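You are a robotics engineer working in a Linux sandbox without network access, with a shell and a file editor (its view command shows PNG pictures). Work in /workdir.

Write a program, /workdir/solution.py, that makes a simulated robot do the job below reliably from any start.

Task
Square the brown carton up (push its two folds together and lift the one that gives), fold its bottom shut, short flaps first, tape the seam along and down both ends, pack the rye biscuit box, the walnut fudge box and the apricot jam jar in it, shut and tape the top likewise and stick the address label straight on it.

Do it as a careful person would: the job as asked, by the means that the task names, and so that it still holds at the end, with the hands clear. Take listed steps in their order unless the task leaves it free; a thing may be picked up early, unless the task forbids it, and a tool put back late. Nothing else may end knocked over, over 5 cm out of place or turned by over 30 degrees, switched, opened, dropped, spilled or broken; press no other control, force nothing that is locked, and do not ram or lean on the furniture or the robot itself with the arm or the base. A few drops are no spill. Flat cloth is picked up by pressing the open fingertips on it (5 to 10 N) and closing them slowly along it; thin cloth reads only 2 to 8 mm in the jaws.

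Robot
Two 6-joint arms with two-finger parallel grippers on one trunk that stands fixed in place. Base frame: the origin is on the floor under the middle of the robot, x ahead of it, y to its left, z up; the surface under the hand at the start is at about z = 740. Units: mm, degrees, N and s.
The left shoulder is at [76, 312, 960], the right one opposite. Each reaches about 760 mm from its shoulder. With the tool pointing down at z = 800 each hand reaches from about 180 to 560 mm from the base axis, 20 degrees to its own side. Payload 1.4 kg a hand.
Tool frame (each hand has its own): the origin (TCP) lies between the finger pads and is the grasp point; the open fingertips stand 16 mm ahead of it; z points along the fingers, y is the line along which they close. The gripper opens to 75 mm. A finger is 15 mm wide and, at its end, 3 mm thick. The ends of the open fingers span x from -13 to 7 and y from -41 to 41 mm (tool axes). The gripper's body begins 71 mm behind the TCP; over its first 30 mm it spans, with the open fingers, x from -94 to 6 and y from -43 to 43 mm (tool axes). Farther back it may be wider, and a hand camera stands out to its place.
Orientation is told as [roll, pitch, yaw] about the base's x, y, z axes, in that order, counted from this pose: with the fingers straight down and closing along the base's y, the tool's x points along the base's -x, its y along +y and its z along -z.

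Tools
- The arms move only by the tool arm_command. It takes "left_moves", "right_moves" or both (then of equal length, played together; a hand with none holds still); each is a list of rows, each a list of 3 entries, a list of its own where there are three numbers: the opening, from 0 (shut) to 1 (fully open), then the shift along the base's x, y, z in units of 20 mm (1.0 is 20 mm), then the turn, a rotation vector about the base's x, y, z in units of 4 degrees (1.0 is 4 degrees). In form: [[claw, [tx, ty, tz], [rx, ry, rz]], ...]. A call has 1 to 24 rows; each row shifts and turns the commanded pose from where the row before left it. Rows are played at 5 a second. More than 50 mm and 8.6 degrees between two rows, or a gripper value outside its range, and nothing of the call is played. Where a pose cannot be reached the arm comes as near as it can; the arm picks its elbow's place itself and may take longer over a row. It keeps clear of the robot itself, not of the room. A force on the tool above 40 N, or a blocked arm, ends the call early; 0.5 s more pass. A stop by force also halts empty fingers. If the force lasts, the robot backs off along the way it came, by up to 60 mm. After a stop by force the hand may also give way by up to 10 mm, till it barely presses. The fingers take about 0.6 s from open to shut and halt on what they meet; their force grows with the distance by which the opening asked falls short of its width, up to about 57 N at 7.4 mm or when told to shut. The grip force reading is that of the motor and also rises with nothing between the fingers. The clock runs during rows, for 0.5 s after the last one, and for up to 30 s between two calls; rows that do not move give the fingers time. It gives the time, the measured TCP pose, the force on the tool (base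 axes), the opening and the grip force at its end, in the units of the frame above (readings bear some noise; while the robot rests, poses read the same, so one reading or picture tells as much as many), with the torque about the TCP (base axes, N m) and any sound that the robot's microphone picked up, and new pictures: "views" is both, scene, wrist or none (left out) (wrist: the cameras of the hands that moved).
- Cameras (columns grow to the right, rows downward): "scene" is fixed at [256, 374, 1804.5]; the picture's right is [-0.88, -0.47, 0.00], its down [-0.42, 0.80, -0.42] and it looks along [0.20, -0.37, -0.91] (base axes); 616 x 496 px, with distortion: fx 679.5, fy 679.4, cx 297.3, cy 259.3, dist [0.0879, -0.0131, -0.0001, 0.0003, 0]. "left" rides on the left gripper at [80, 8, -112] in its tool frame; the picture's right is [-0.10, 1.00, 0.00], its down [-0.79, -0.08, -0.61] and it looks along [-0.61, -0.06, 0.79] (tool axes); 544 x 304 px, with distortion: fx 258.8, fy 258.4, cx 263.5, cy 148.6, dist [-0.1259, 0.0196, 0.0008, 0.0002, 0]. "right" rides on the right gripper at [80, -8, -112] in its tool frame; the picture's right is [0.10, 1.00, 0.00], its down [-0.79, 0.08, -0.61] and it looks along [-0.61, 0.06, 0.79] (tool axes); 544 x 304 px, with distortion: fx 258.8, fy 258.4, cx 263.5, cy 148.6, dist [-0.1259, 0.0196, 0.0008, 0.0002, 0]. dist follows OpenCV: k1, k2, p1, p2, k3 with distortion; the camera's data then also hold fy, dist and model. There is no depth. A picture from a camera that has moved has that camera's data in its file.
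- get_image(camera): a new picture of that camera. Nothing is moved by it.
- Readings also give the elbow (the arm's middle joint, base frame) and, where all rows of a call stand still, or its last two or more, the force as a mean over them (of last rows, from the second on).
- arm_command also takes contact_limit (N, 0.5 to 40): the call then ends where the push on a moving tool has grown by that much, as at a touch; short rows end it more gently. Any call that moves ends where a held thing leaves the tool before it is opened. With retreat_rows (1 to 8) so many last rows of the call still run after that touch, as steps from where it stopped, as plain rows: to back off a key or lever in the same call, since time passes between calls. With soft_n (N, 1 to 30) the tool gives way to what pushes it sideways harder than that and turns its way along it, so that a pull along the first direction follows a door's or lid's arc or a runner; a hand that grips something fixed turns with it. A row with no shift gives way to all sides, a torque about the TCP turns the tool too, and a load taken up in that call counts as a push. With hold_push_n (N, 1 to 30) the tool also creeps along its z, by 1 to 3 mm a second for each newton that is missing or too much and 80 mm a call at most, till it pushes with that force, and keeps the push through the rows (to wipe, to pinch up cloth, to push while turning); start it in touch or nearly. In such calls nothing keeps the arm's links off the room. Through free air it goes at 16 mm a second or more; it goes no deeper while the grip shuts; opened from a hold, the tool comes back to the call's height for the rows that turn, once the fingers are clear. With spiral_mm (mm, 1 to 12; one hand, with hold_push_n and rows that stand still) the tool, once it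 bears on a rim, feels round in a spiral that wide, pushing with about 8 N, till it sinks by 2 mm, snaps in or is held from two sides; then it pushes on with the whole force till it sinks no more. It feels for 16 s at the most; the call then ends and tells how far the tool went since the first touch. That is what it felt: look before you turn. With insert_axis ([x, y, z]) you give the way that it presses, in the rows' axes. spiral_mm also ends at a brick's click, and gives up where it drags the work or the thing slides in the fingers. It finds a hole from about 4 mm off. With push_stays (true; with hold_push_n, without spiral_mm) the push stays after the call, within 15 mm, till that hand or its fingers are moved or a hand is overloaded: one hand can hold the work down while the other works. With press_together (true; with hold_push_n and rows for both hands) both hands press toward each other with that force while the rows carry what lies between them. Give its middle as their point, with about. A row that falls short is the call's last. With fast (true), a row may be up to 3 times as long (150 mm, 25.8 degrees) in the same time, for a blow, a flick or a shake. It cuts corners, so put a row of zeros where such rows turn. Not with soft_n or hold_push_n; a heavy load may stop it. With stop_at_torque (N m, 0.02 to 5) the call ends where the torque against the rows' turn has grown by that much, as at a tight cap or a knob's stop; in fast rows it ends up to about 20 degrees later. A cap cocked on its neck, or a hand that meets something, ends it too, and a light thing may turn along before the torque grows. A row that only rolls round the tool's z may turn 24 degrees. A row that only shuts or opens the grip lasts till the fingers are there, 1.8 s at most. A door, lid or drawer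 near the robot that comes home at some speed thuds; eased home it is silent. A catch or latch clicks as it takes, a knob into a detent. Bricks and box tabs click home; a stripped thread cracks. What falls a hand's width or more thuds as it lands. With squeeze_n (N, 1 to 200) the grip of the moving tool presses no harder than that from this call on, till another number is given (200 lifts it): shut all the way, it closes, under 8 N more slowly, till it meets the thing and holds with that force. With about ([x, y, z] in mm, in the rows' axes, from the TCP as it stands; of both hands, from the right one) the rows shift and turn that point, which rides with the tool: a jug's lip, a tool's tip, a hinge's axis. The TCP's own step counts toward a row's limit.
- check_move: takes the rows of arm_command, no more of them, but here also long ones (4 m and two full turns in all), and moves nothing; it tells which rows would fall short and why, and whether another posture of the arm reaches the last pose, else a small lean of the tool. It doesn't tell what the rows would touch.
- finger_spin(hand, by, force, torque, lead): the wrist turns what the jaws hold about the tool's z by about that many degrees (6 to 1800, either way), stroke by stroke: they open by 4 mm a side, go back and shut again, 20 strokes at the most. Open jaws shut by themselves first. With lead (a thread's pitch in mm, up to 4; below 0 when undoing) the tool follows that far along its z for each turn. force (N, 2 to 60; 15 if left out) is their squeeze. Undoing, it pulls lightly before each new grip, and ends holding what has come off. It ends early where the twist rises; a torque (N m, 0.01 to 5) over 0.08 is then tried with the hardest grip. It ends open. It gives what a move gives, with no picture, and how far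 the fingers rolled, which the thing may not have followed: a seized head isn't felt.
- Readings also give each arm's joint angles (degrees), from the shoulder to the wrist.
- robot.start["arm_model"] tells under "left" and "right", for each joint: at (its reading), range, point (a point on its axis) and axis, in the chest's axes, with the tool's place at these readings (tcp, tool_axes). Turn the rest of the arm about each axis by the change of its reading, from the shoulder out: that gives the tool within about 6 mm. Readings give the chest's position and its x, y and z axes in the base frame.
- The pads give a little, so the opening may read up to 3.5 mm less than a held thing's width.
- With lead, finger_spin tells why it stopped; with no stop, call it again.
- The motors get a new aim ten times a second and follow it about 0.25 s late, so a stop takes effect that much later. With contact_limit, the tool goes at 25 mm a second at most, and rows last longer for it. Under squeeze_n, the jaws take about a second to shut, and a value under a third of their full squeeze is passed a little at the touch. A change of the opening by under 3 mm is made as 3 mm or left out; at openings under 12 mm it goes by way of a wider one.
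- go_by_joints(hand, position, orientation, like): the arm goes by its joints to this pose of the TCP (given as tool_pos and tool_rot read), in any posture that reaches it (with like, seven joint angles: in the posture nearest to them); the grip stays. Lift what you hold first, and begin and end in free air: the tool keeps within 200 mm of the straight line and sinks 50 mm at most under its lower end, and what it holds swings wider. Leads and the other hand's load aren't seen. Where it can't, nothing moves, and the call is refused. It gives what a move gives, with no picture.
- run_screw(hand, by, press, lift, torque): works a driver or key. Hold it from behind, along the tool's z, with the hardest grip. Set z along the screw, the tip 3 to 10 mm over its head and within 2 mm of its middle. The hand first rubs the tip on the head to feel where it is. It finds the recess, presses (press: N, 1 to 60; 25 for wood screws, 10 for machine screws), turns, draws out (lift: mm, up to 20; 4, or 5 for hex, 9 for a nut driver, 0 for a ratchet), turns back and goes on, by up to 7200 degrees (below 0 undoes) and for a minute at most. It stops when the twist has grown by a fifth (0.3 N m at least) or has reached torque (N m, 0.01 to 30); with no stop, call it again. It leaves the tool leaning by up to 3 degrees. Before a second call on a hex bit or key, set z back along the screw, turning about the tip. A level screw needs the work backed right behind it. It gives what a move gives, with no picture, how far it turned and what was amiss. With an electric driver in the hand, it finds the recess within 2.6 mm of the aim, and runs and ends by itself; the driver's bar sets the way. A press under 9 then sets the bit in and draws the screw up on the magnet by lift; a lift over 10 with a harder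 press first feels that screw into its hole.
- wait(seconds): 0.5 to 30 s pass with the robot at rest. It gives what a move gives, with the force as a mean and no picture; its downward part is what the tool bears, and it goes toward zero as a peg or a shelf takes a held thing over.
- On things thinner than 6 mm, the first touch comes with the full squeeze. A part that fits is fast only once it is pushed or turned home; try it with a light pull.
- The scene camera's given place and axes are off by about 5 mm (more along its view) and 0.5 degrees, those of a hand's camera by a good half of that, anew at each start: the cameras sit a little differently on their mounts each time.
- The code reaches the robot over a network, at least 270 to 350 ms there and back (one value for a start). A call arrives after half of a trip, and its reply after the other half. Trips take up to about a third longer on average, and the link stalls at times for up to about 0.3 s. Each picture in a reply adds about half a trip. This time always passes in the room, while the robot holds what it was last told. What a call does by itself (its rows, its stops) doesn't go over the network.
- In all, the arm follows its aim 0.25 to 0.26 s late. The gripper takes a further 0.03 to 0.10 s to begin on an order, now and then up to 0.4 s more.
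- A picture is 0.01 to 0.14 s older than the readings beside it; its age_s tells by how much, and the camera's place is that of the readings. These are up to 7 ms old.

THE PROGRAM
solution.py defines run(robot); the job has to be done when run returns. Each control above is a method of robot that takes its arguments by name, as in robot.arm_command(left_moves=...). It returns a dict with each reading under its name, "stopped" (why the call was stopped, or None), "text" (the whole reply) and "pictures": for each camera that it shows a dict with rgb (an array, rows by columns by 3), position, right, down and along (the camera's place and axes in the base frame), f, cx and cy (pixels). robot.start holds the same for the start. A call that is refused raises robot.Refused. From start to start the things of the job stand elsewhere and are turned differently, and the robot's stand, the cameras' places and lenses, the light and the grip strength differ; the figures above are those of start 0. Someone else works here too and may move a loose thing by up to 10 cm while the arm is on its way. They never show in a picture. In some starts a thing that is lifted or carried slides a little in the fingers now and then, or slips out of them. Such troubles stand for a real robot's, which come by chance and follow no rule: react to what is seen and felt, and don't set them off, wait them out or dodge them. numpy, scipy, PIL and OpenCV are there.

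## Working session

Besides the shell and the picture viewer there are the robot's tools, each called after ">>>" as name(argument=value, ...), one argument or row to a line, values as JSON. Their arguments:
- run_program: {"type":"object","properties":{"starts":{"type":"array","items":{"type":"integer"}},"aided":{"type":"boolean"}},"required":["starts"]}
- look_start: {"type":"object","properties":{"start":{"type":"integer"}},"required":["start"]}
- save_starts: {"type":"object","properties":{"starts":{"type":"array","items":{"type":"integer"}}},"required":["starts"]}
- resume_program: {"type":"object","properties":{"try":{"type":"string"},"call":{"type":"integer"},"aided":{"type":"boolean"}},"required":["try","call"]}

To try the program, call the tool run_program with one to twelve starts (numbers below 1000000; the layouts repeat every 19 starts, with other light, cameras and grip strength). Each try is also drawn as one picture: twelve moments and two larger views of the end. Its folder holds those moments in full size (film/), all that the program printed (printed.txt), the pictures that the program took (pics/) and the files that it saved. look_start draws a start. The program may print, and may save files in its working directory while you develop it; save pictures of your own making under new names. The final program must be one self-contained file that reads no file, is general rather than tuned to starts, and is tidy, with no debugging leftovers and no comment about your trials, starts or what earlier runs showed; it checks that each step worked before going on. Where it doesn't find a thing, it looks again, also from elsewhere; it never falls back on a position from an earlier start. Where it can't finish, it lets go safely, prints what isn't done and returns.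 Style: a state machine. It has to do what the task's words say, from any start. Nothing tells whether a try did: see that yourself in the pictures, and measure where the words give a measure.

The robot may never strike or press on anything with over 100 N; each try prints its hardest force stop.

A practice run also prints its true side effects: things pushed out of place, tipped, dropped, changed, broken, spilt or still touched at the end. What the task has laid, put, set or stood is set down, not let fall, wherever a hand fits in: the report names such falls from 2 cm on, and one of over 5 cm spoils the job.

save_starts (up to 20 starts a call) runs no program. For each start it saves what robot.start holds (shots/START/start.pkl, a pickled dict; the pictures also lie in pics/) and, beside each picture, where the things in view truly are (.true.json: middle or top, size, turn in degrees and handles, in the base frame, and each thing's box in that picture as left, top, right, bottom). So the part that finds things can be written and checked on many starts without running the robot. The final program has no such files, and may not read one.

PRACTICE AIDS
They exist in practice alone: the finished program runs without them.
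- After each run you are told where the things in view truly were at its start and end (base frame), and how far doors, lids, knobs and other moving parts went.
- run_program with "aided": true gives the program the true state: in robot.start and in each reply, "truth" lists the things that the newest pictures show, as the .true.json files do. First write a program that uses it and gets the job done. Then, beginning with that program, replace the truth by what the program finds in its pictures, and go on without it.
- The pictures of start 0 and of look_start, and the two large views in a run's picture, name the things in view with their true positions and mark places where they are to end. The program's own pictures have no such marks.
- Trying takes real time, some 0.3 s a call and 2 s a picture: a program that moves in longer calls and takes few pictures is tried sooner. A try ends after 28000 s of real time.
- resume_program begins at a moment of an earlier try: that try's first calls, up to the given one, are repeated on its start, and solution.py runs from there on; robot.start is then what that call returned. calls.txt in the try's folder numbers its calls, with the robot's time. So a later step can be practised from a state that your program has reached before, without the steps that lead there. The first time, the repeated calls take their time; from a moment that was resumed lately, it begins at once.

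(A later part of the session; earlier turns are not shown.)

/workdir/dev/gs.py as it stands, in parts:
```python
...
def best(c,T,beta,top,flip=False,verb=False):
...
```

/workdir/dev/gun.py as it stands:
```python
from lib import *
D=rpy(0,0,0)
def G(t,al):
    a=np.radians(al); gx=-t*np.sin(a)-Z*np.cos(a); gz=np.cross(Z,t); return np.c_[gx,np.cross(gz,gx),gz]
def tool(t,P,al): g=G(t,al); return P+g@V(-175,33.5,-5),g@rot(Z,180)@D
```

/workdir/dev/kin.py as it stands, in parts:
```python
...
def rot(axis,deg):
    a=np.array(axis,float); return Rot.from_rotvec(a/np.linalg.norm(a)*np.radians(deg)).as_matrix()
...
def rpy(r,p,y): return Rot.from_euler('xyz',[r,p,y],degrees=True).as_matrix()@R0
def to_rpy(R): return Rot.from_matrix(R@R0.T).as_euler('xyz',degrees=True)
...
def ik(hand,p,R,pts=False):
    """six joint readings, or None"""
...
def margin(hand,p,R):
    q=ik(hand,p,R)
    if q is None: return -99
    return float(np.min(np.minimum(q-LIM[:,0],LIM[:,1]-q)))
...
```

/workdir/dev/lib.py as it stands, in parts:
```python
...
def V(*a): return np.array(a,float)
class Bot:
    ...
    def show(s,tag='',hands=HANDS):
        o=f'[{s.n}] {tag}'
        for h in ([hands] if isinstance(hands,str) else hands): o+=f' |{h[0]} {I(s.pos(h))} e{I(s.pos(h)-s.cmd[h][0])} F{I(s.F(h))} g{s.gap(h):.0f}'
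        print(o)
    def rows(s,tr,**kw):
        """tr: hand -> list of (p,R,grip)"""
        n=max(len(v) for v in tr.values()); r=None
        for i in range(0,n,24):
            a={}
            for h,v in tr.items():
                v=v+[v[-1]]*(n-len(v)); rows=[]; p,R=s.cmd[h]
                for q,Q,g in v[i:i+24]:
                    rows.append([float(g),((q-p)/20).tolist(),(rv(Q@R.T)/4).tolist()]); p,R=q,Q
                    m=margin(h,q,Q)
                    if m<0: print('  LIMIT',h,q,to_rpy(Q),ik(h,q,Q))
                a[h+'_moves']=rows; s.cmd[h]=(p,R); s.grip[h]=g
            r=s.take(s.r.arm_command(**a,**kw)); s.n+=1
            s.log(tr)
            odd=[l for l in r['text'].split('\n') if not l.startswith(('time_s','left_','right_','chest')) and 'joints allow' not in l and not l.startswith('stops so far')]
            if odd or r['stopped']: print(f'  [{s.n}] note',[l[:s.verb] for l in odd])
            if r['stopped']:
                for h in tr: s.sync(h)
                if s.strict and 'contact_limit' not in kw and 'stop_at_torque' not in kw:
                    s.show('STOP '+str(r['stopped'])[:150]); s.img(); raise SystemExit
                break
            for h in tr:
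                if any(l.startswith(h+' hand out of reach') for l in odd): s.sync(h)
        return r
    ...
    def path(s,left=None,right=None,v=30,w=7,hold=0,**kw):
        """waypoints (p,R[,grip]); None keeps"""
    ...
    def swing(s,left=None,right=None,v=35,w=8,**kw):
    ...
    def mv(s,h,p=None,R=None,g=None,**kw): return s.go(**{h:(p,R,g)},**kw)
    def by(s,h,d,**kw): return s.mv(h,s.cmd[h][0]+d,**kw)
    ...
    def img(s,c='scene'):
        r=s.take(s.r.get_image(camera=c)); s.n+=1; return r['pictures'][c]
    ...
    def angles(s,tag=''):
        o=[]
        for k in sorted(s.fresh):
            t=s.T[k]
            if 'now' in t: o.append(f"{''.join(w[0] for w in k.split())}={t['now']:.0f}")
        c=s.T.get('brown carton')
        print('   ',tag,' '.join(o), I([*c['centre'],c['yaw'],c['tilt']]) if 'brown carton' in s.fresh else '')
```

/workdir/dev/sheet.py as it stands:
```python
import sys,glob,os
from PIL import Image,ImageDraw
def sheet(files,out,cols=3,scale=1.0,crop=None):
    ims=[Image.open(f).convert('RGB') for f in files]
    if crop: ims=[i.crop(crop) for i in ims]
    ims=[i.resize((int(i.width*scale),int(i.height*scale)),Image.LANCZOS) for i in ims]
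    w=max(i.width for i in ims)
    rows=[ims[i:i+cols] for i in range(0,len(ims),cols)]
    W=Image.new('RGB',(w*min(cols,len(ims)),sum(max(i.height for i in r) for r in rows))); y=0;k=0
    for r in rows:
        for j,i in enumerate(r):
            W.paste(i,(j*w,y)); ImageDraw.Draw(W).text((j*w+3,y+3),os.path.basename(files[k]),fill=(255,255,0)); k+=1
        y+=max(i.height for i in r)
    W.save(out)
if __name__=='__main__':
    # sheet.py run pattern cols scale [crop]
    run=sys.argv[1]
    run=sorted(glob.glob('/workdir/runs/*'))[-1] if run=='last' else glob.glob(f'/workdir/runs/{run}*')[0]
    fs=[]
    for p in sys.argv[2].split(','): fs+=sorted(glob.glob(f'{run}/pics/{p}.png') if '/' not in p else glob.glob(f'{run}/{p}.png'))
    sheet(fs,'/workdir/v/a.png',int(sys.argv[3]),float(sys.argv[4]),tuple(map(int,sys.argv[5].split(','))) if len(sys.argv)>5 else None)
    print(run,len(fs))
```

>>> resume_program(
  try="022_start7",
  call=19,
  aided=true,
)

```text
start 7: the program ran to its end; ended at 65 s after 20 calls; force stops 0; side effects: parcel left is still touched; parcel gun is still touched; picture: runs/023_start7/film.png
truly, at the start (base frame, mm): brown carton middle [359.0, 25.0, 742.0], turned -90.0 degrees; rye biscuit box middle [400.0, 240.0, 760.0], turned -90.0 degrees; brown carton inside top [312.0, 25.0, 818.0], turned -90.0 degrees; walnut fudge box middle [305.0, 212.0, 758.0], turned -80.0 degrees; apricot jam jar middle [495.0, 230.0, 765.0], turned -90.0 degrees; address label middle [485.0, -320.0, 815.0], turned -90.0 degrees; brown carton back wall middle [359.0, -125.0, 751.0], turned to 178.0 degrees (shut 90.0, open 0.0); brown carton back bottom flap middle [268.0, -125.0, 751.0], turned to 0.0 degrees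 (shut 90.0, open 0.0); brown carton back top flap middle [451.0, -125.0, 751.0], turned to 0.0 degrees (shut 90.0, open 0.0); brown carton front bottom flap middle [268.0, 25.0, 742.0], turned to 0.0 degrees (shut 90.0, open 0.0); brown carton left wall middle [359.0, 50.0, 748.0], turned to 2.0 degrees (shut 90.0, open 0.0); brown carton left bottom flap middle [272.0, 50.0, 748.0], turned to 0.0 degrees (shut 90.0, open 0.0); brown carton left top flap middle [447.0, 50.0, 748.0], turned to 0.0 degrees (shut 90.0, open 0.0); brown carton front top flap middle [451.0, 25.0, 742.0], turned to 0.0 degrees (shut 90.0, open 0.0); label feeder middle [515.0, -320.0, 777.0], turned -90.0 degrees; red tape gun middle [386.0, -455.0, 769.0], turned 0.0 degrees
truly, at the end (base frame, mm): brown carton middle [359.0, 24.0, 742.0], turned -90.0 degrees; rye biscuit box middle [400.0, 240.0, 760.0], turned -90.0 degrees; brown carton inside top [312.0, 24.0, 819.0], turned -90.0 degrees; walnut fudge box middle [305.0, 212.0, 758.0], turned -80.0 degrees; apricot jam jar middle [495.0, 230.0, 765.0], turned -90.0 degrees; address label middle [485.0, -320.0, 815.0], turned -90.0 degrees; red tape gun middle [359.0, -96.0, 904.0], turned -62.0 degrees; brown carton left wall middle [359.0, 50.0, 748.0], turned to 2.0 degrees (shut 90.0, open 0.0); brown carton left top flap middle [447.0, 50.0, 748.0], turned to 0.0 degrees (shut 90.0, open 0.0); brown carton front top flap middle [451.0, 24.0, 742.0], turned to 0.1 degrees (shut 90.0, open 0.0); brown carton left bottom flap middle [272.0, 50.0, 748.0], turned to 0.0 degrees (shut 90.0, open 0.0); brown carton front bottom flap middle [268.0, 24.0, 742.0], turned to -0.0 degrees (shut 90.0, open 0.0); brown carton back wall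 middle [359.0, -125.0, 751.0], turned to 178.0 degrees (shut 90.0, open 0.0); brown carton back bottom flap middle [268.0, -125.0, 751.0], turned to 0.0 degrees (shut 90.0, open 0.0); brown carton back top flap middle [451.0, -125.0, 751.0], turned to 0.0 degrees (shut 90.0, open 0.0); label feeder middle [515.0, -320.0, 777.0], turned -90.0 degrees
truly, parts that move: brown carton back wall turns from 90 (shut) to 0 (open) degrees: 178 at the start, 178 to 178 on the way, 178 at the end; brown carton back bottom flap turns from 90 (shut) to 0 (open) degrees: 0 at the start, 0 to 0 on the way, 0 at the end; brown carton back top flap turns from 90 (shut) to 0 (open) degrees: 0 at the start, 0 to 0 on the way, 0 at the end; brown carton front bottom flap turns from 90 (shut) to 0 (open) degrees: 0 at the start, 0 to 0 on the way, -0 at the end; brown carton left wall turns from 90 (shut) to 0 (open) degrees: 2 at the start, 2 to 2 on the way, 2 at the end; brown carton left bottom flap turns from 90 (shut) to 0 (open) degrees: 0 at the start, 0 to 0 on the way, 0 at the end; brown carton left top flap turns from 90 (shut) to 0 (open) degrees: 0 at the start, 0 to 0 on the way, 0 at the end; brown carton front top flap turns from 90 (shut) to 0 (open) degrees: 0 at the start, 0 to 0.1 on the way, 0.1 at the end
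IMIT right [328.  -35.1 897.6] [-87.6 -45.2 118.2] [ 62.5  30.1 161.4 -99.5 122.5 -43.7]
  LIMIT right [325.7 -31.3 895.5] [-88.1 -45.2 118.5] [  63.4   31.6  160.8 -100.7  123.4  -43.9]
  LIMIT right [323.5 -27.4 893.5] [-88.5 -45.1 118.9] [  64.3   33.   160.1 -101.9  124.3  -44.2]
  LIMIT right [321.3 -23.6 891.5] [-89.  -45.1 119.3] [  65.2   34.4  159.4 -102.9  125.2  -44.4]
  LIMIT right [319.  -19.7 889.5] [-89.5 -45.  119.6] [  66.    35.7  158.7 -104.   126.1  -44.7]
  LIMIT right [316.8 -15.9 887.4] [-90. -45. 120.] [  66.9   37.   157.9 -105.   126.9  -45. ]
  [17] note ['right hand out of reach, approached as far as the arm can: row 2 (row 2: joint 4 at its en']
[17] 2 |r (348,-69,918) e(0,0,0) F(0,0,-6) g22
[0.22, 0.12, 0.03]
  LIMIT right [341.4 -57.2 912.8] [-84.  -45.4 115.5] [ 56.7  18.7 164.3 -88.2 116.9 -42.3]
  LIMIT right [339.  -53.3 911.2] [-84.4 -45.4 115.7] [ 57.7  20.  163.8 -89.4 117.9 -42.4]
  LIMIT right [336.7 -49.3 909.7] [-84.8 -45.3 116. ] [ 58.7  21.2 163.4 -90.5 118.9 -42.5]
  LIMIT right [334.4 -45.4 908.1] [-85.2 -45.3 116.3] [ 59.7  22.5 162.9 -91.5 119.9 -42.6]
  LIMIT right [332.1 -41.5 906.5] [-85.5 -45.3 116.6] [ 60.7  23.7 162.4 -92.5 120.9 -42.7]
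  LIMIT right [329.8 -37.5 904.9] [-85.9 -45.3 116.9] [ 61.7  25.  161.9 -93.5 121.9 -42.8]
  LIMIT right [327.5 -33.6 903.3] [-86.3 -45.3 117.2] [ 62.7  26.2 161.3 -94.4 122.8 -43. ]
  LIMIT right [325.1 -29.7 901.7] [-86.6 -45.2 117.5] [ 63.6  27.4 160.7 -95.2 123.7 -43.1]
  LIMIT right [322.8 -25.7 900.1] [-87.  -45.2 117.7] [ 64.5  28.5 160.1 -96.1 124.7 -43.3]
  LIMIT right [320.5 -21.8 898.5] [-87.4 -45.2 118. ] [ 65.4  29.7 159.5 -96.9 125.5 -43.5]
  LIMIT right [318.2 -17.9 897. ] [-87.8 -45.2 118.3] [ 66.3  30.8 158.8 -97.6 126.4 -43.6]
  LIMIT right [315.9 -13.9 895.4] [-88.1 -45.2 118.6] [ 67.2  31.9 158.1 -98.3 127.3 -43.8]
  LIMIT right [313.6 -10.  893.8] [-88.5 -45.1 118.9] [ 68.   33.  157.4 -99.  128.1 -44. ]
  LIMIT right [311.2  -6.  892.2] [-88.9 -45.1 119.2] [ 68.9  34.  156.7 -99.7 128.9 -44.3]
  LIMIT right [308.9  -2.1 890.6] [-89.3 -45.1 119.4] [  69.7   35.1  155.9 -100.3  129.7  -44.5]
  LIMIT right [306.6   1.8 889. ] [-89.6 -45.  119.7] [  70.5   36.1  155.1 -100.9  130.5  -44.7]
  LIMIT right [304.3   5.8 887.4] [-90. -45. 120.] [  71.2   37.1  154.3 -101.4  131.2  -45. ]
  [18] note ['right hand out of reach, approached as far as the arm can: row 3 (row 3: joint 4 at its en']
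[18] 3 |r (345,-60,918) e(0,0,0) F(1,-1,-1) g22
[0.2, 0.1, 0.03]
```

```bash
cd /workdir; python3 - <<'E'
s=open('dev/lib.py').read()
s=s.replace("if m<0: print('  LIMIT',h,q,to_rpy(Q),ik(h,q,Q))","if m<0: print('  LIMIT',h,q,to_rpy(Q),ik(h,q,Q)); raise SystemExit")
open('dev/lib.py','w').write(s)
E
cat > solution.py <<'E'
import sys; sys.path.insert(0,'/workdir/dev')
from gun import *
def run(robot):
    b=Bot(robot); b.verb=90
    t=rot(Z,90)@X; P=V(440,-130,860); al=30
    b.by('right',V(0,0,30))
    b.swing(right=tool(t,P,al)); b.img(); b.img('right'); b.show('work','right'); print(b.T['red tape gun'],b.last['right_wrist_torque'],b.last['right_joint angles'])
    b.swing(left=(V(400,110,830),rpy(-50,0,0),0)); b.mv('left',V(400,110,751),v=8); b.show()
    P[2]=790; b.mv('right',*tool(t,P,al)); b.show('','right')
    for z in (770,760,750,740):
        P[2]=z; b.mv('right',*tool(t,P,al),v=5); b.show(z,'right'); print(b.last['right_wrist_torque'])
    b.img(); b.img('left')
    for k in range(4):
        P=P+t*20; b.mv('right',*tool(t,P,al),v=5); b.show(k,'right'); print(b.last['right_wrist_torque'],b.last['text'][-100:] if k==0 else '')
    b.img(); b.img('left')
if __name__=='__main__':
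    for y in (-130,-50): print(ik('right',*tool(Y,V(440,y,740),30)))
E
python3 solution.py
```

```text
[ 48.9  33.3 138.7 -82.  138.9 -30. ]
[ 56.5  40.2 122.  -72.3 146.5 -30. ]
```

>>> resume_program(
  try="022_start7",
  call=19,
  aided=true,
)

```text
start 7: the program ran to its end; ended at 67 s after 20 calls; force stops 0; side effects: parcel gun is still touched; parcel crisps is still touched; picture: runs/024_start7/film.png
truly, at the start (base frame, mm): brown carton middle [359.0, 25.0, 742.0], turned -90.0 degrees; rye biscuit box middle [400.0, 240.0, 760.0], turned -90.0 degrees; brown carton inside top [312.0, 25.0, 818.0], turned -90.0 degrees; walnut fudge box middle [305.0, 212.0, 758.0], turned -80.0 degrees; apricot jam jar middle [495.0, 230.0, 765.0], turned -90.0 degrees; address label middle [485.0, -320.0, 815.0], turned -90.0 degrees; brown carton back wall middle [359.0, -125.0, 751.0], turned to 178.0 degrees (shut 90.0, open 0.0); brown carton back bottom flap middle [268.0, -125.0, 751.0], turned to 0.0 degrees (shut 90.0, open 0.0); brown carton back top flap middle [451.0, -125.0, 751.0], turned to 0.0 degrees (shut 90.0, open 0.0); brown carton front bottom flap middle [268.0, 25.0, 742.0], turned to 0.0 degrees (shut 90.0, open 0.0); brown carton left wall middle [359.0, 50.0, 748.0], turned to 2.0 degrees (shut 90.0, open 0.0); brown carton left bottom flap middle [272.0, 50.0, 748.0], turned to 0.0 degrees (shut 90.0, open 0.0); brown carton left top flap middle [447.0, 50.0, 748.0], turned to 0.0 degrees (shut 90.0, open 0.0); brown carton front top flap middle [451.0, 25.0, 742.0], turned to 0.0 degrees (shut 90.0, open 0.0); label feeder middle [515.0, -320.0, 777.0], turned -90.0 degrees; red tape gun middle [386.0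, -455.0, 769.0], turned 0.0 degrees
truly, at the end (base frame, mm): brown carton middle [359.0, 25.0, 742.0], turned -90.0 degrees; rye biscuit box middle [398.0, 235.0, 760.0], turned -89.0 degrees; walnut fudge box middle [305.0, 212.0, 758.0], turned -80.0 degrees; apricot jam jar middle [495.0, 230.0, 765.0], turned -90.0 degrees; address label middle [485.0, -320.0, 815.0], turned -90.0 degrees; red tape gun middle [437.0, -27.0, 909.0], turned -95.0 degrees; brown carton left top flap middle [447.0, 50.0, 748.0], turned to 0.0 degrees (shut 90.0, open 0.0); brown carton left wall middle [359.0, 50.0, 748.0], turned to 2.0 degrees (shut 90.0, open 0.0); brown carton front top flap middle [451.0, 25.0, 742.0], turned to 0.1 degrees (shut 90.0, open 0.0); brown carton left bottom flap middle [272.0, 50.0, 748.0], turned to 0.0 degrees (shut 90.0, open 0.0); brown carton front bottom flap middle [268.0, 25.0, 742.0], turned to -0.0 degrees (shut 90.0, open 0.0); brown carton back top flap middle [451.0, -125.0, 750.0], turned to 0.5 degrees (shut 90.0, open 0.0); brown carton back wall middle [360.0, -125.0, 751.0], turned to 178.0 degrees (shut 90.0, open 0.0); brown carton back bottom flap middle [268.0, -125.0, 751.0], turned to 0.0 degrees (shut 90.0, open 0.0); parcel leaflet middle [705.0, -70.0, 873.0], turned -90.0 degrees; label feeder middle [515.0, -320.0, 777.0], turned -90.0 degrees
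truly, parts that move: brown carton back wall turns from 90 (shut) to 0 (open) degrees: 178 at the start, 178 to 178 on the way, 178 at the end; brown carton back bottom flap turns from 90 (shut) to 0 (open) degrees: 0 at the start, 0 to 0 on the way, 0 at the end; brown carton back top flap turns from 90 (shut) to 0 (open) degrees: 0 at the start, 0 to 0.5 on the way, 0.5 at the end; brown carton front bottom flap turns from 90 (shut) to 0 (open) degrees: 0 at the start, 0 to 0 on the way, -0 at the end; brown carton left wall turns from 90 (shut) to 0 (open) degrees: 2 at the start, 2 to 2 on the way, 2 at the end; brown carton left bottom flap turns from 90 (shut) to 0 (open) degrees: 0 at the start, 0 to 0 on the way, 0 at the end; brown carton left top flap turns from 90 (shut) to 0 (open) degrees: 0 at the start, 0 to 0 on the way, 0 at the end; brown carton front top flap turns from 90 (shut) to 0 (open) degrees: 0 at the start, 0 to 0.1 on the way, 0.1 at the end
[5] work |r (444,-66,1023) e(0,6,-5) F(2,2,-3) g22
{'name': 'red tape gun', 'centre': [434.0, -96.0, 1003.0], 'size': [307.0, 125.0, 58.0], 'yaw': -99.0, 'tilt': 85, 'foot_top_z': [837.0, 1168.0], 'handles': [[441.0, -33.0, 1073.0]]} [0.16, -0.04, 0.04] [49.3, 8.3, 0.0, 130.4, -43.7, 139.3, -26.4]
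[7]  |l (401,107,769) e(1,-3,18) F(1,8,25) g0 |r (444,-66,1023) e(-1,6,-5) F(1,2,-4) g22
[8]  |r (444,-67,957) e(-1,5,-2) F(0,0,-1) g22
[9] 770 |r (444,-66,935) e(-1,5,-3) F(-1,0,-2) g22
[0.18, -0.02, 0.02]
[10] 760 |r (444,-68,930) e(-1,4,1) F(0,0,1) g22
[0.07, 0.0, -0.01]
[11] 750 |r (446,-68,928) e(1,4,10) F(-1,-1,4) g22
[-0.23, 0.09, -0.01]
[12] 740 |r (446,-68,927) e(2,4,19) F(-1,0,9) g22
[-0.55, 0.33, -0.07]
[15] 0 |r (447,-52,925) e(2,-1,17) F(0,-3,7) g22
[-0.7, -0.01, 0.06]  position: [-0.2, 0.1, 960.1]
chest axes: [[1.0, 0.0, 0.0003], [0.0, 1.0, 0.0], [-0.0003, 0.0, 1.0]]
[16] 1 |r (447,-33,925) e(2,-2,16) F(0,-4,8) g22
[-0.76, -0.02, 0.04] 
[17] 2 |r (447,-14,924) e(2,-2,16) F(0,-4,8) g22
[-0.77, 0.0, 0.05] 
[18] 3 |r (447,8,925) e(2,-1,16) F(-1,-3,8) g22
[-0.8, -0.04, 0.07]
```

```bash
cd /workdir; ls runs/024_start7/pics | tail -12; python3 - <<'E'
import glob,sys
sys.path.insert(0,'dev')
from sheet import sheet
f=sorted(glob.glob('runs/024_start7/pics/*.png'))[-6:]
sheet(f,'v/a.png',2,1.0)
E
```

```text
032_scene.json
032_scene.png
033_right.json
033_right.png
043_scene.json
043_scene.png
044_left.json
044_left.png
050_scene.json
050_scene.png
051_left.json
051_left.png
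```

View /workdir/v/a.png

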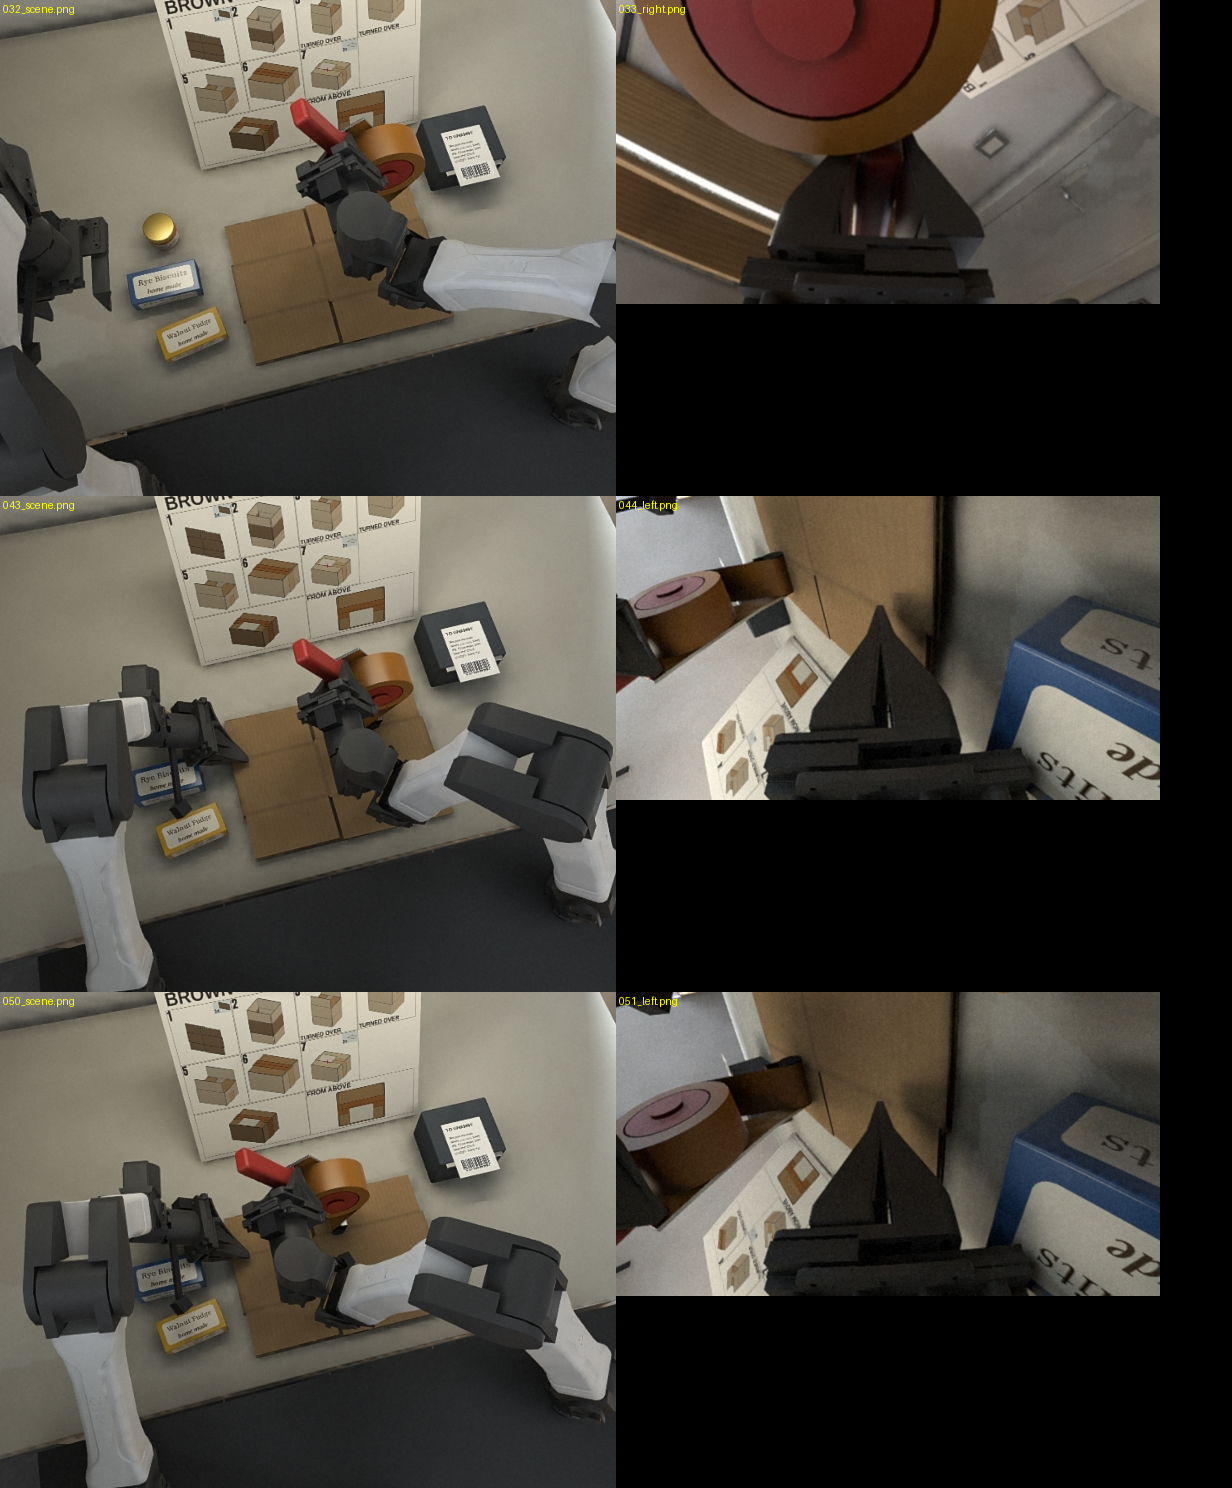

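```bash
cd /workdir; tail -1 runs/024_start7/calls.txt; cat >> dev/gun.py <<'E'
def lookat(h,eye,target,roll=0):
    """tool pose that puts the hand camera at eye looking at target"""
    s=SIDE[h]; cp=V(80,8*s,-112); al=V(-.61,-.06*s,.79); al/=np.linalg.norm(al); rt=V(-.1*s,1,0); rt-=al*(rt@al); rt/=np.linalg.norm(rt); C=np.c_[rt,np.cross(al,rt),al]
    d=V(*target)-eye; d/=np.linalg.norm(d); best=None
    for r in range(0,360,10):
        x=np.cross(d,Z+.01); x=rot(d,r)@x/np.linalg.norm(x); R=np.c_[x,np.cross(d,x),d]@C.T; p=eye-R@cp
        m=min(margin(h,p,R),15)+ (p[2]-eye[2])*.05
        if best is None or m>best[0]: best=(m,p,R)
    return best[1:]
def pics(run='last',n=6,cols=2,scale=1.0):
    import glob
    from sheet import sheet
    run=sorted(glob.glob('/workdir/runs/*'))[-1] if run=='last' else glob.glob(f'/workdir/runs/{run}*')[0]
    sheet(sorted(glob.glob(run+'/pics/*.png'))[-n:],'/workdir/v/a.png',cols,scale)
E
cat > dev/p.py <<'E'
import sys; from gun import pics
pics('last',int(sys.argv[1]),int(sys.argv[2]),float(sys.argv[3]))
E
cat > solution.py <<'E'
import sys; sys.path.insert(0,'/workdir/dev')
from gun import *
def run(robot):
    b=Bot(robot); b.verb=90
    t=rot(Z,90)@X; P=V(440,-50,740); al=30
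    b.cmd['right']=tool(t,P,al)
    b.by('left',V(0,0,80)); b.swing(left=(V(440,110,830),rpy(-20,0,0),0)); b.mv('left',V(440,110,756),v=8); b.show()
    P[1]=-20; b.mv('right',*tool(t,P,al),v=5)
    for z in (760,780,800,820):
        P[2]=z; b.mv('right',*tool(t,P,al),v=5); b.show(z,'right'); print(b.last['right_wrist_torque'])
    b.img(); b.img('left'); b.angles()
    b.by('left',V(0,0,80)); b.swing(left=lookat('left',V(540,80,900),V(440,-70,770))); b.img('left'); b.img(); b.angles()
E
```

```text
39 66.2 s get_image
```

>>> resume_program(
  try="024_start7",
  call=39,
  aided=true,
)

```text
start 7: the program ran to its end; ended at 87 s after 14 calls; force stops 0; side effects: parcel gun is still touched; picture: runs/025_start7/film.png
truly, at the start (base frame, mm): brown carton middle [359.0, 25.0, 742.0], turned -90.0 degrees; rye biscuit box middle [400.0, 240.0, 760.0], turned -90.0 degrees; brown carton inside top [312.0, 25.0, 818.0], turned -90.0 degrees; walnut fudge box middle [305.0, 212.0, 758.0], turned -80.0 degrees; apricot jam jar middle [495.0, 230.0, 765.0], turned -90.0 degrees; address label middle [485.0, -320.0, 815.0], turned -90.0 degrees; brown carton back wall middle [359.0, -125.0, 751.0], turned to 178.0 degrees (shut 90.0, open 0.0); brown carton back bottom flap middle [268.0, -125.0, 751.0], turned to 0.0 degrees (shut 90.0, open 0.0); brown carton back top flap middle [451.0, -125.0, 751.0], turned to 0.0 degrees (shut 90.0, open 0.0); brown carton front bottom flap middle [268.0, 25.0, 742.0], turned to 0.0 degrees (shut 90.0, open 0.0); brown carton left wall middle [359.0, 50.0, 748.0], turned to 2.0 degrees (shut 90.0, open 0.0); brown carton left bottom flap middle [272.0, 50.0, 748.0], turned to 0.0 degrees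 (shut 90.0, open 0.0); brown carton left top flap middle [447.0, 50.0, 748.0], turned to 0.0 degrees (shut 90.0, open 0.0); brown carton front top flap middle [451.0, 25.0, 742.0], turned to 0.0 degrees (shut 90.0, open 0.0); label feeder middle [515.0, -320.0, 777.0], turned -90.0 degrees; red tape gun middle [386.0, -455.0, 769.0], turned 0.0 degrees
truly, at the end (base frame, mm): brown carton middle [359.0, 25.0, 742.0], turned -90.0 degrees; rye biscuit box middle [398.0, 235.0, 760.0], turned -89.0 degrees; brown carton inside top [312.0, 24.0, 818.0], turned -90.0 degrees; walnut fudge box middle [305.0, 212.0, 758.0], turned -80.0 degrees; apricot jam jar middle [495.0, 230.0, 765.0], turned -90.0 degrees; address label middle [485.0, -320.0, 815.0], turned -90.0 degrees; red tape gun middle [432.0, 7.0, 964.0], turned -99.0 degrees; brown carton left top flap middle [447.0, 50.0, 748.0], turned to 0.3 degrees (shut 90.0, open 0.0); brown carton front top flap middle [451.0, 25.0, 742.0], turned to 0.0 degrees (shut 90.0, open 0.0); brown carton left wall middle [359.0, 50.0, 748.0], turned to 2.0 degrees (shut 90.0, open 0.0); brown carton left bottom flap middle [272.0, 50.0, 748.0], turned to 0.0 degrees (shut 90.0, open 0.0); brown carton front bottom flap middle [268.0, 24.0, 742.0], turned to -0.0 degrees (shut 90.0, open 0.0); brown carton back top flap middle [451.0, -125.0, 751.0], turned to 0.4 degrees (shut 90.0, open 0.0); brown carton back wall middle [360.0, -125.0, 751.0], turned to 178.0 degrees (shut 90.0, open 0.0); brown carton back bottom flap middle [268.0, -125.0, 751.0], turned to 0.0 degrees (shut 90.0, open 0.0); parcel leaflet middle [705.0, -70.0, 873.0], turned -90.0 degrees
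truly, parts that move: brown carton back wall turns from 90 (shut) to 0 (open) degrees: 178 at the start, 178 to 178 on the way, 178 at the end; brown carton back bottom flap turns from 90 (shut) to 0 (open) degrees: 0 at the start, 0 to 0 on the way, 0 at the end; brown carton back top flap turns from 90 (shut) to 0 (open) degrees: 0 at the start, 0 to 0.5 on the way, 0.4 at the end; brown carton front bottom flap turns from 90 (shut) to 0 (open) degrees: 0 at the start, 0 to 0 on the way, -0 at the end; brown carton left wall turns from 90 (shut) to 0 (open) degrees: 2 at the start, 2 to 2 on the way, 2 at the end; brown carton left bottom flap turns from 90 (shut) to 0 (open) degrees: 0 at the start, 0 to 0 on the way, 0 at the end; brown carton left top flap turns from 90 (shut) to 0 (open) degrees: 0 at the start, 0 to 0.3 on the way, 0.3 at the end; brown carton front top flap turns from 90 (shut) to 0 (open) degrees: 0 at the start, 0 to 0.1 on the way, 0 at the end
[3]  |l (438,115,755) e(-2,5,-1) F(2,8,29) g0 |r (447,8,925) e(2,-1,17) F(0,-2,8) g22
[5] 760 |r (445,40,931) e(0,1,2) F(2,1,-3) g22
[-0.04, -0.04, -0.01]
[6] 780 |r (445,41,945) e(0,2,-3) F(-1,-1,-6) g22
[0.21, -0.09, 0.0]
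[7] 800 |r (444,42,966) e(-1,4,-3) F(2,2,-7) g22
[0.21, -0.07, 0.05]
[8] 820 |r (444,43,985) e(-1,4,-3) F(2,1,-7) g22
[0.24, -0.06, 0.02]
     bbf=0 btf=0 bw=178 fbf=-0 ftf=0 lbf=0 ltf=0 lw=2 (359,25,742,-90,0)
  [12] note ['left hand out of reach, approached as far as the arm can: row 6 (row 6: the arm would meet']
     bbf=0 btf=0 bw=178 fbf=-0 ftf=0 lbf=0 ltf=0 lw=2 (359,25,742,-90,0)
```

```bash
cd /workdir; python3 dev/p.py 4 2 1.0
```

```text
(no output)
```

View /workdir/v/a.png

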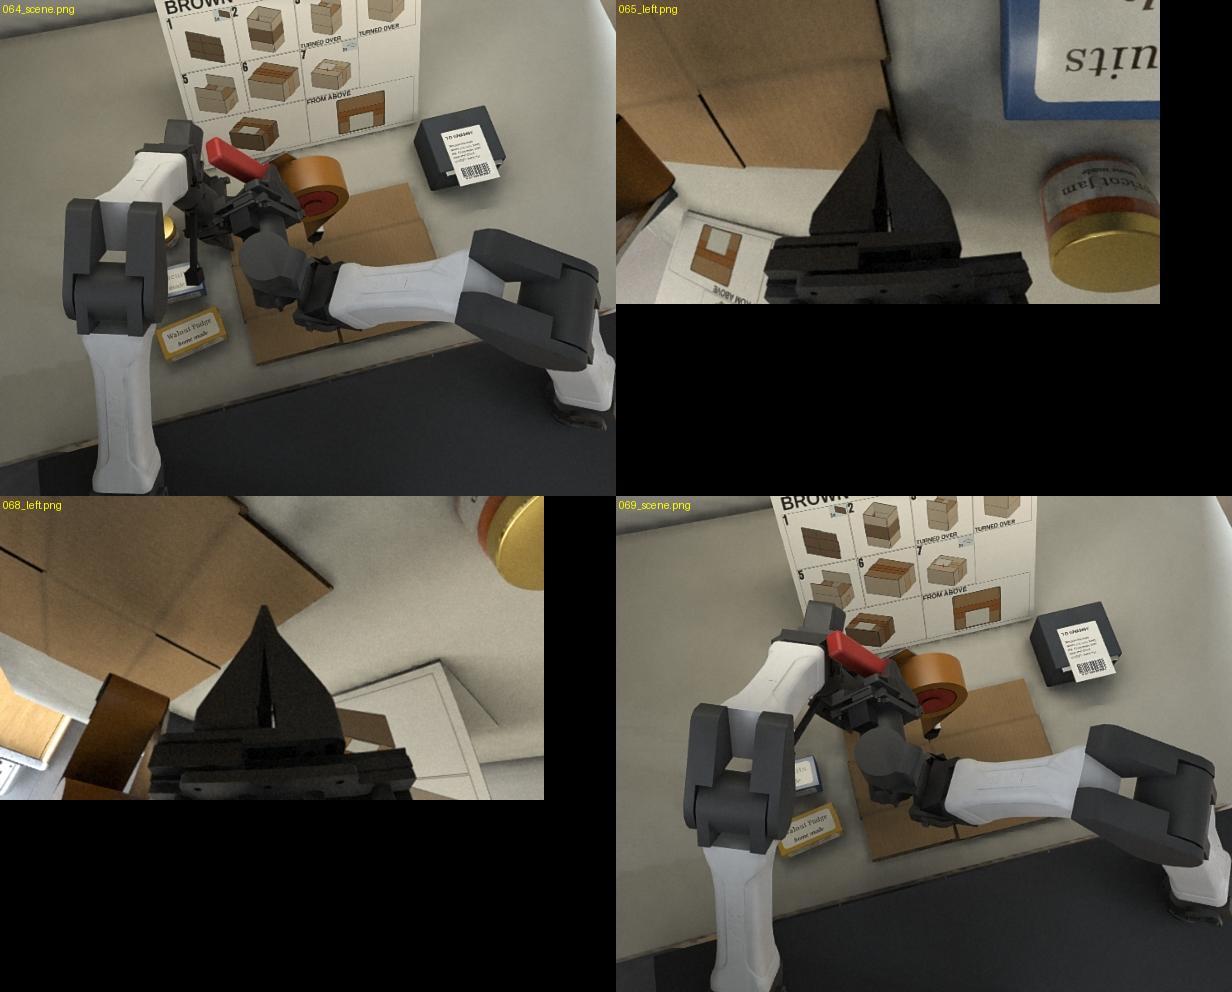

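```bash
cd /workdir; cat > solution.py <<'E'
import sys; sys.path.insert(0,'/workdir/dev')
from gun import *
def run(robot):
    b=Bot(robot); b.verb=90
    t=rot(Z,120)@X; P=V(430,0,930)
    b.by('right',V(0,0,30))
    R=rpy(-80,0,0)
    for al,R,off in ((0,rpy(-70,0,0),V(0,0,0)),(-50,rpy(-70,0,0),V(0,0,0)),(-85,rpy(-60,0,0),V(0,0,0))):
        g=tool(t,P,al)
        if margin('right',*g)<0: print('no',al,ik('right',*g)); continue
        b.swing(right=g); b.swing(left=(P-R@V(10,0,45),R,1)); b.img('left'); b.img()
E
```

```text
(no output)
```

>>> resume_program(
  try="022_start7",
  call=19,
  aided=true,
)

```text
start 7: the program ran to its end; ended at 55 s after 13 calls; force stops 0; side effects: parcel gun is still touched; picture: runs/026_start7/film.png
truly, at the start (base frame, mm): brown carton middle [359.0, 25.0, 742.0], turned -90.0 degrees; rye biscuit box middle [400.0, 240.0, 760.0], turned -90.0 degrees; brown carton inside top [312.0, 25.0, 818.0], turned -90.0 degrees; walnut fudge box middle [305.0, 212.0, 758.0], turned -80.0 degrees; apricot jam jar middle [495.0, 230.0, 765.0], turned -90.0 degrees; address label middle [485.0, -320.0, 815.0], turned -90.0 degrees; brown carton back wall middle [359.0, -125.0, 751.0], turned to 178.0 degrees (shut 90.0, open 0.0); brown carton back bottom flap middle [268.0, -125.0, 751.0], turned to 0.0 degrees (shut 90.0, open 0.0); brown carton back top flap middle [451.0, -125.0, 751.0], turned to 0.0 degrees (shut 90.0, open 0.0); brown carton front bottom flap middle [268.0, 25.0, 742.0], turned to 0.0 degrees (shut 90.0, open 0.0); brown carton left wall middle [359.0, 50.0, 748.0], turned to 2.0 degrees (shut 90.0, open 0.0); brown carton left bottom flap middle [272.0, 50.0, 748.0],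 turned to 0.0 degrees (shut 90.0, open 0.0); brown carton left top flap middle [447.0, 50.0, 748.0], turned to 0.0 degrees (shut 90.0, open 0.0); brown carton front top flap middle [451.0, 25.0, 742.0], turned to 0.0 degrees (shut 90.0, open 0.0); label feeder middle [515.0, -320.0, 777.0], turned -90.0 degrees; red tape gun middle [386.0, -455.0, 769.0], turned 0.0 degrees
truly, at the end (base frame, mm): rye biscuit box middle [400.0, 240.0, 760.0], turned -90.0 degrees; brown carton inside top [312.0, 25.0, 818.0], turned -90.0 degrees; walnut fudge box middle [305.0, 212.0, 758.0], turned -80.0 degrees; apricot jam jar middle [495.0, 230.0, 765.0], turned -90.0 degrees; address label middle [485.0, -320.0, 815.0], turned -90.0 degrees; red tape gun middle [506.0, -124.0, 876.0], turned 121.0 degrees; brown carton back top flap middle [451.0, -125.0, 751.0], turned to 0.0 degrees (shut 90.0, open 0.0); brown carton left top flap middle [447.0, 50.0, 748.0], turned to 0.0 degrees (shut 90.0, open 0.0); parcel leaflet middle [705.0, -70.0, 873.0], turned -90.0 degrees; brown carton front top flap middle [451.0, 25.0, 742.0], turned to 0.0 degrees (shut 90.0, open 0.0); label feeder middle [515.0, -320.0, 777.0], turned -90.0 degrees; brown carton left wall middle [359.0, 50.0, 748.0], turned to 2.0 degrees (shut 90.0, open 0.0); brown carton back wall middle [359.0, -125.0, 751.0], turned to 178.0 degrees (shut 90.0, open 0.0); brown carton left bottom flap middle [272.0, 50.0, 748.0], turned to 0.0 degrees (shut 90.0, open 0.0); brown carton front bottom flap middle [268.0, 25.0, 742.0], turned to 0.0 degrees (shut 90.0, open 0.0); brown carton back bottom flap middle [268.0, -125.0, 751.0], turned to 0.0 degrees (shut 90.0, open 0.0)
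truly, parts that move: brown carton back wall turns from 90 (shut) to 0 (open) degrees: 178 at the start, 178 to 178 on the way, 178 at the end; brown carton back bottom flap turns from 90 (shut) to 0 (open) degrees: 0 at the start, 0 to 0 on the way, 0 at the end; brown carton back top flap turns from 90 (shut) to 0 (open) degrees: 0 at the start, 0 to 0 on the way, 0 at the end; brown carton front bottom flap turns from 90 (shut) to 0 (open) degrees: 0 at the start, 0 to 0 on the way, 0 at the end; brown carton left wall turns from 90 (shut) to 0 (open) degrees: 2 at the start, 2 to 2 on the way, 2 at the end; brown carton left bottom flap turns from 90 (shut) to 0 (open) degrees: 0 at the start, 0 to 0 on the way, 0 at the end; brown carton left top flap turns from 90 (shut) to 0 (open) degrees: 0 at the start, 0 to 0 on the way, 0 at the end; brown carton front top flap turns from 90 (shut) to 0 (open) degrees: 0 at the start, 0 to 0 on the way, 0 at the end
/workdir/dev/lib.py:42: UserWarning: Gimbal lock detected. Setting third angle to zero since it is not possible to uniquely determine all angles.
  s.log(tr)
```

```bash
cd /workdir; python3 dev/p.py 6 2 1.0
```

```text
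(no output)
```

View /workdir/v/a.png

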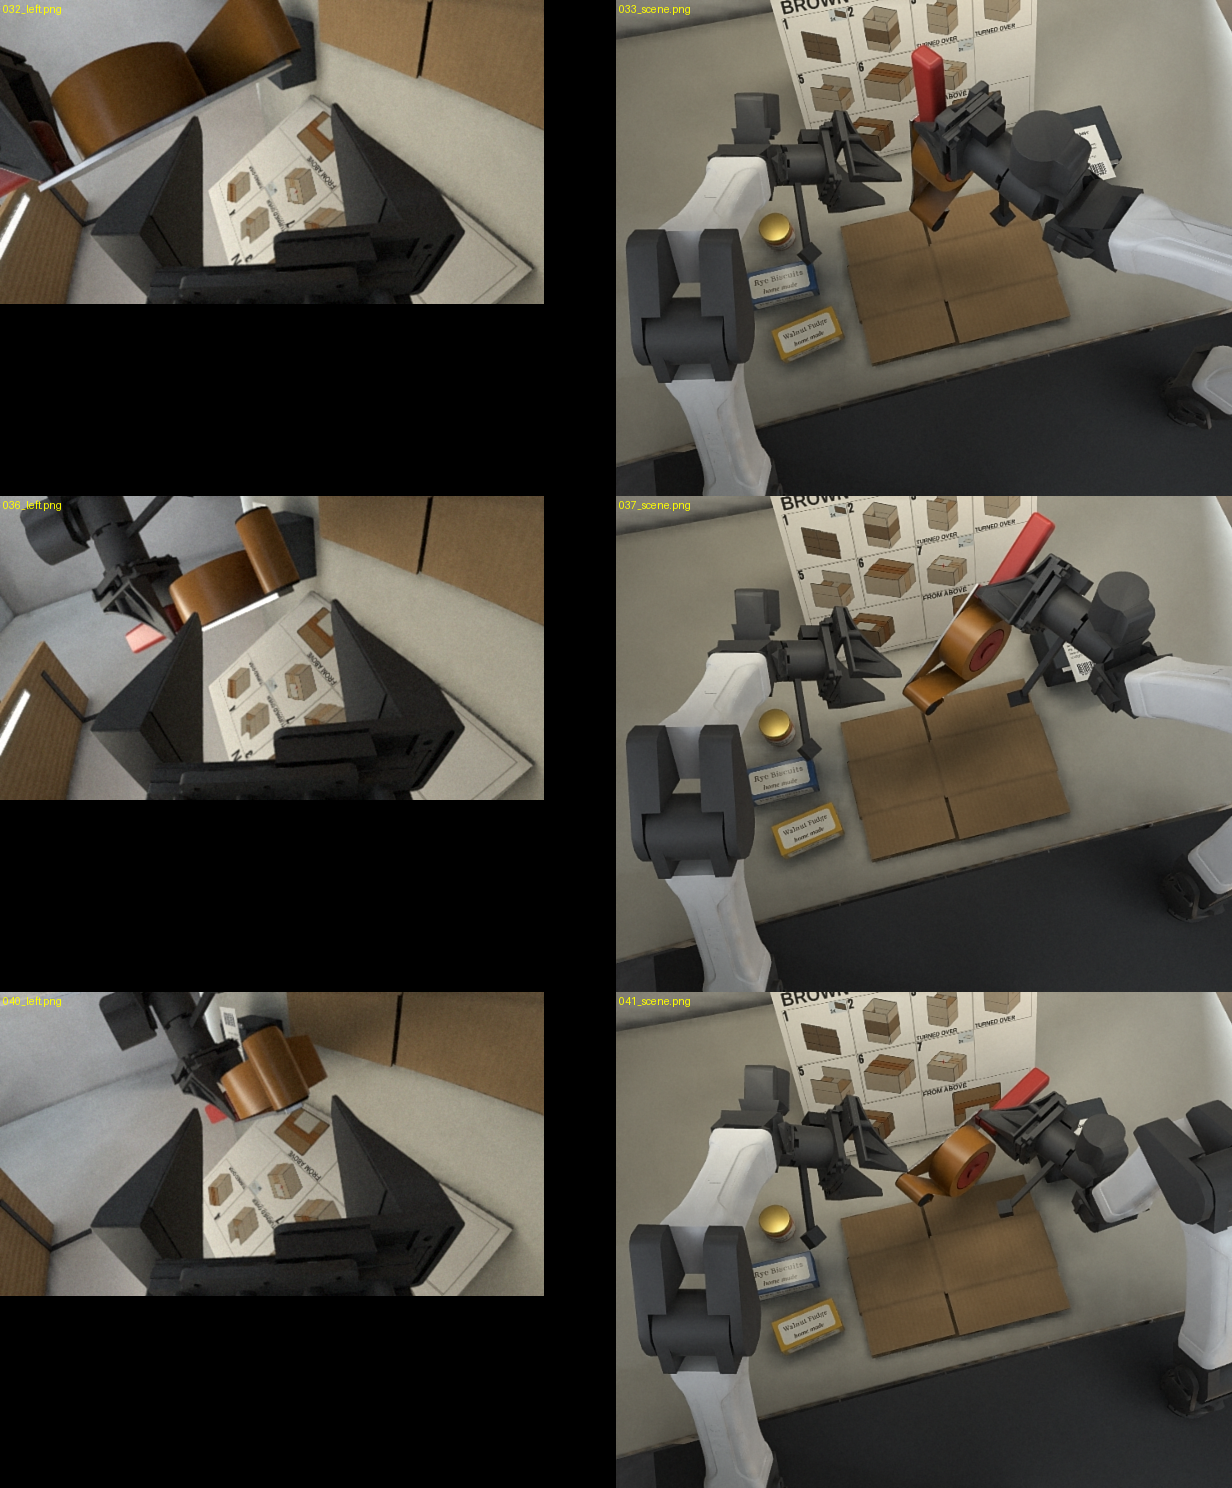

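```bash
cd /workdir; python3 - <<'E'
from PIL import Image
import glob
r='runs/026_start7/pics/'
a=Image.open(r+'040_left.png').crop((200,0,360,140)).resize((640,560),Image.LANCZOS)
b=Image.open(r+'041_scene.png').crop((260,120,400,240)).resize((653,560),Image.LANCZOS)
W=Image.new('RGB',(1293,560)); W.paste(a,(0,0)); W.paste(b,(640,0)); W.save('v/a.png')
print(glob.glob('runs/00[1-6]*/pics/*right.png'))
E
```

```text
['runs/005_start7/pics/000_right.png', 'runs/006_start7/pics/000_right.png', 'runs/003_start7/pics/005_right.png', 'runs/003_start7/pics/012_right.png', 'runs/003_start7/pics/028_right.png', 'runs/003_start7/pics/000_right.png', 'runs/003_start7/pics/009_right.png', 'runs/003_start7/pics/020_right.png', 'runs/003_start7/pics/025_right.png', 'runs/003_start7/pics/017_right.png', 'runs/002_start7/pics/004_right.png', 'runs/002_start7/pics/000_right.png', 'runs/002_start7/pics/009_right.png', 'runs/004_start7/pics/000_right.png']
```

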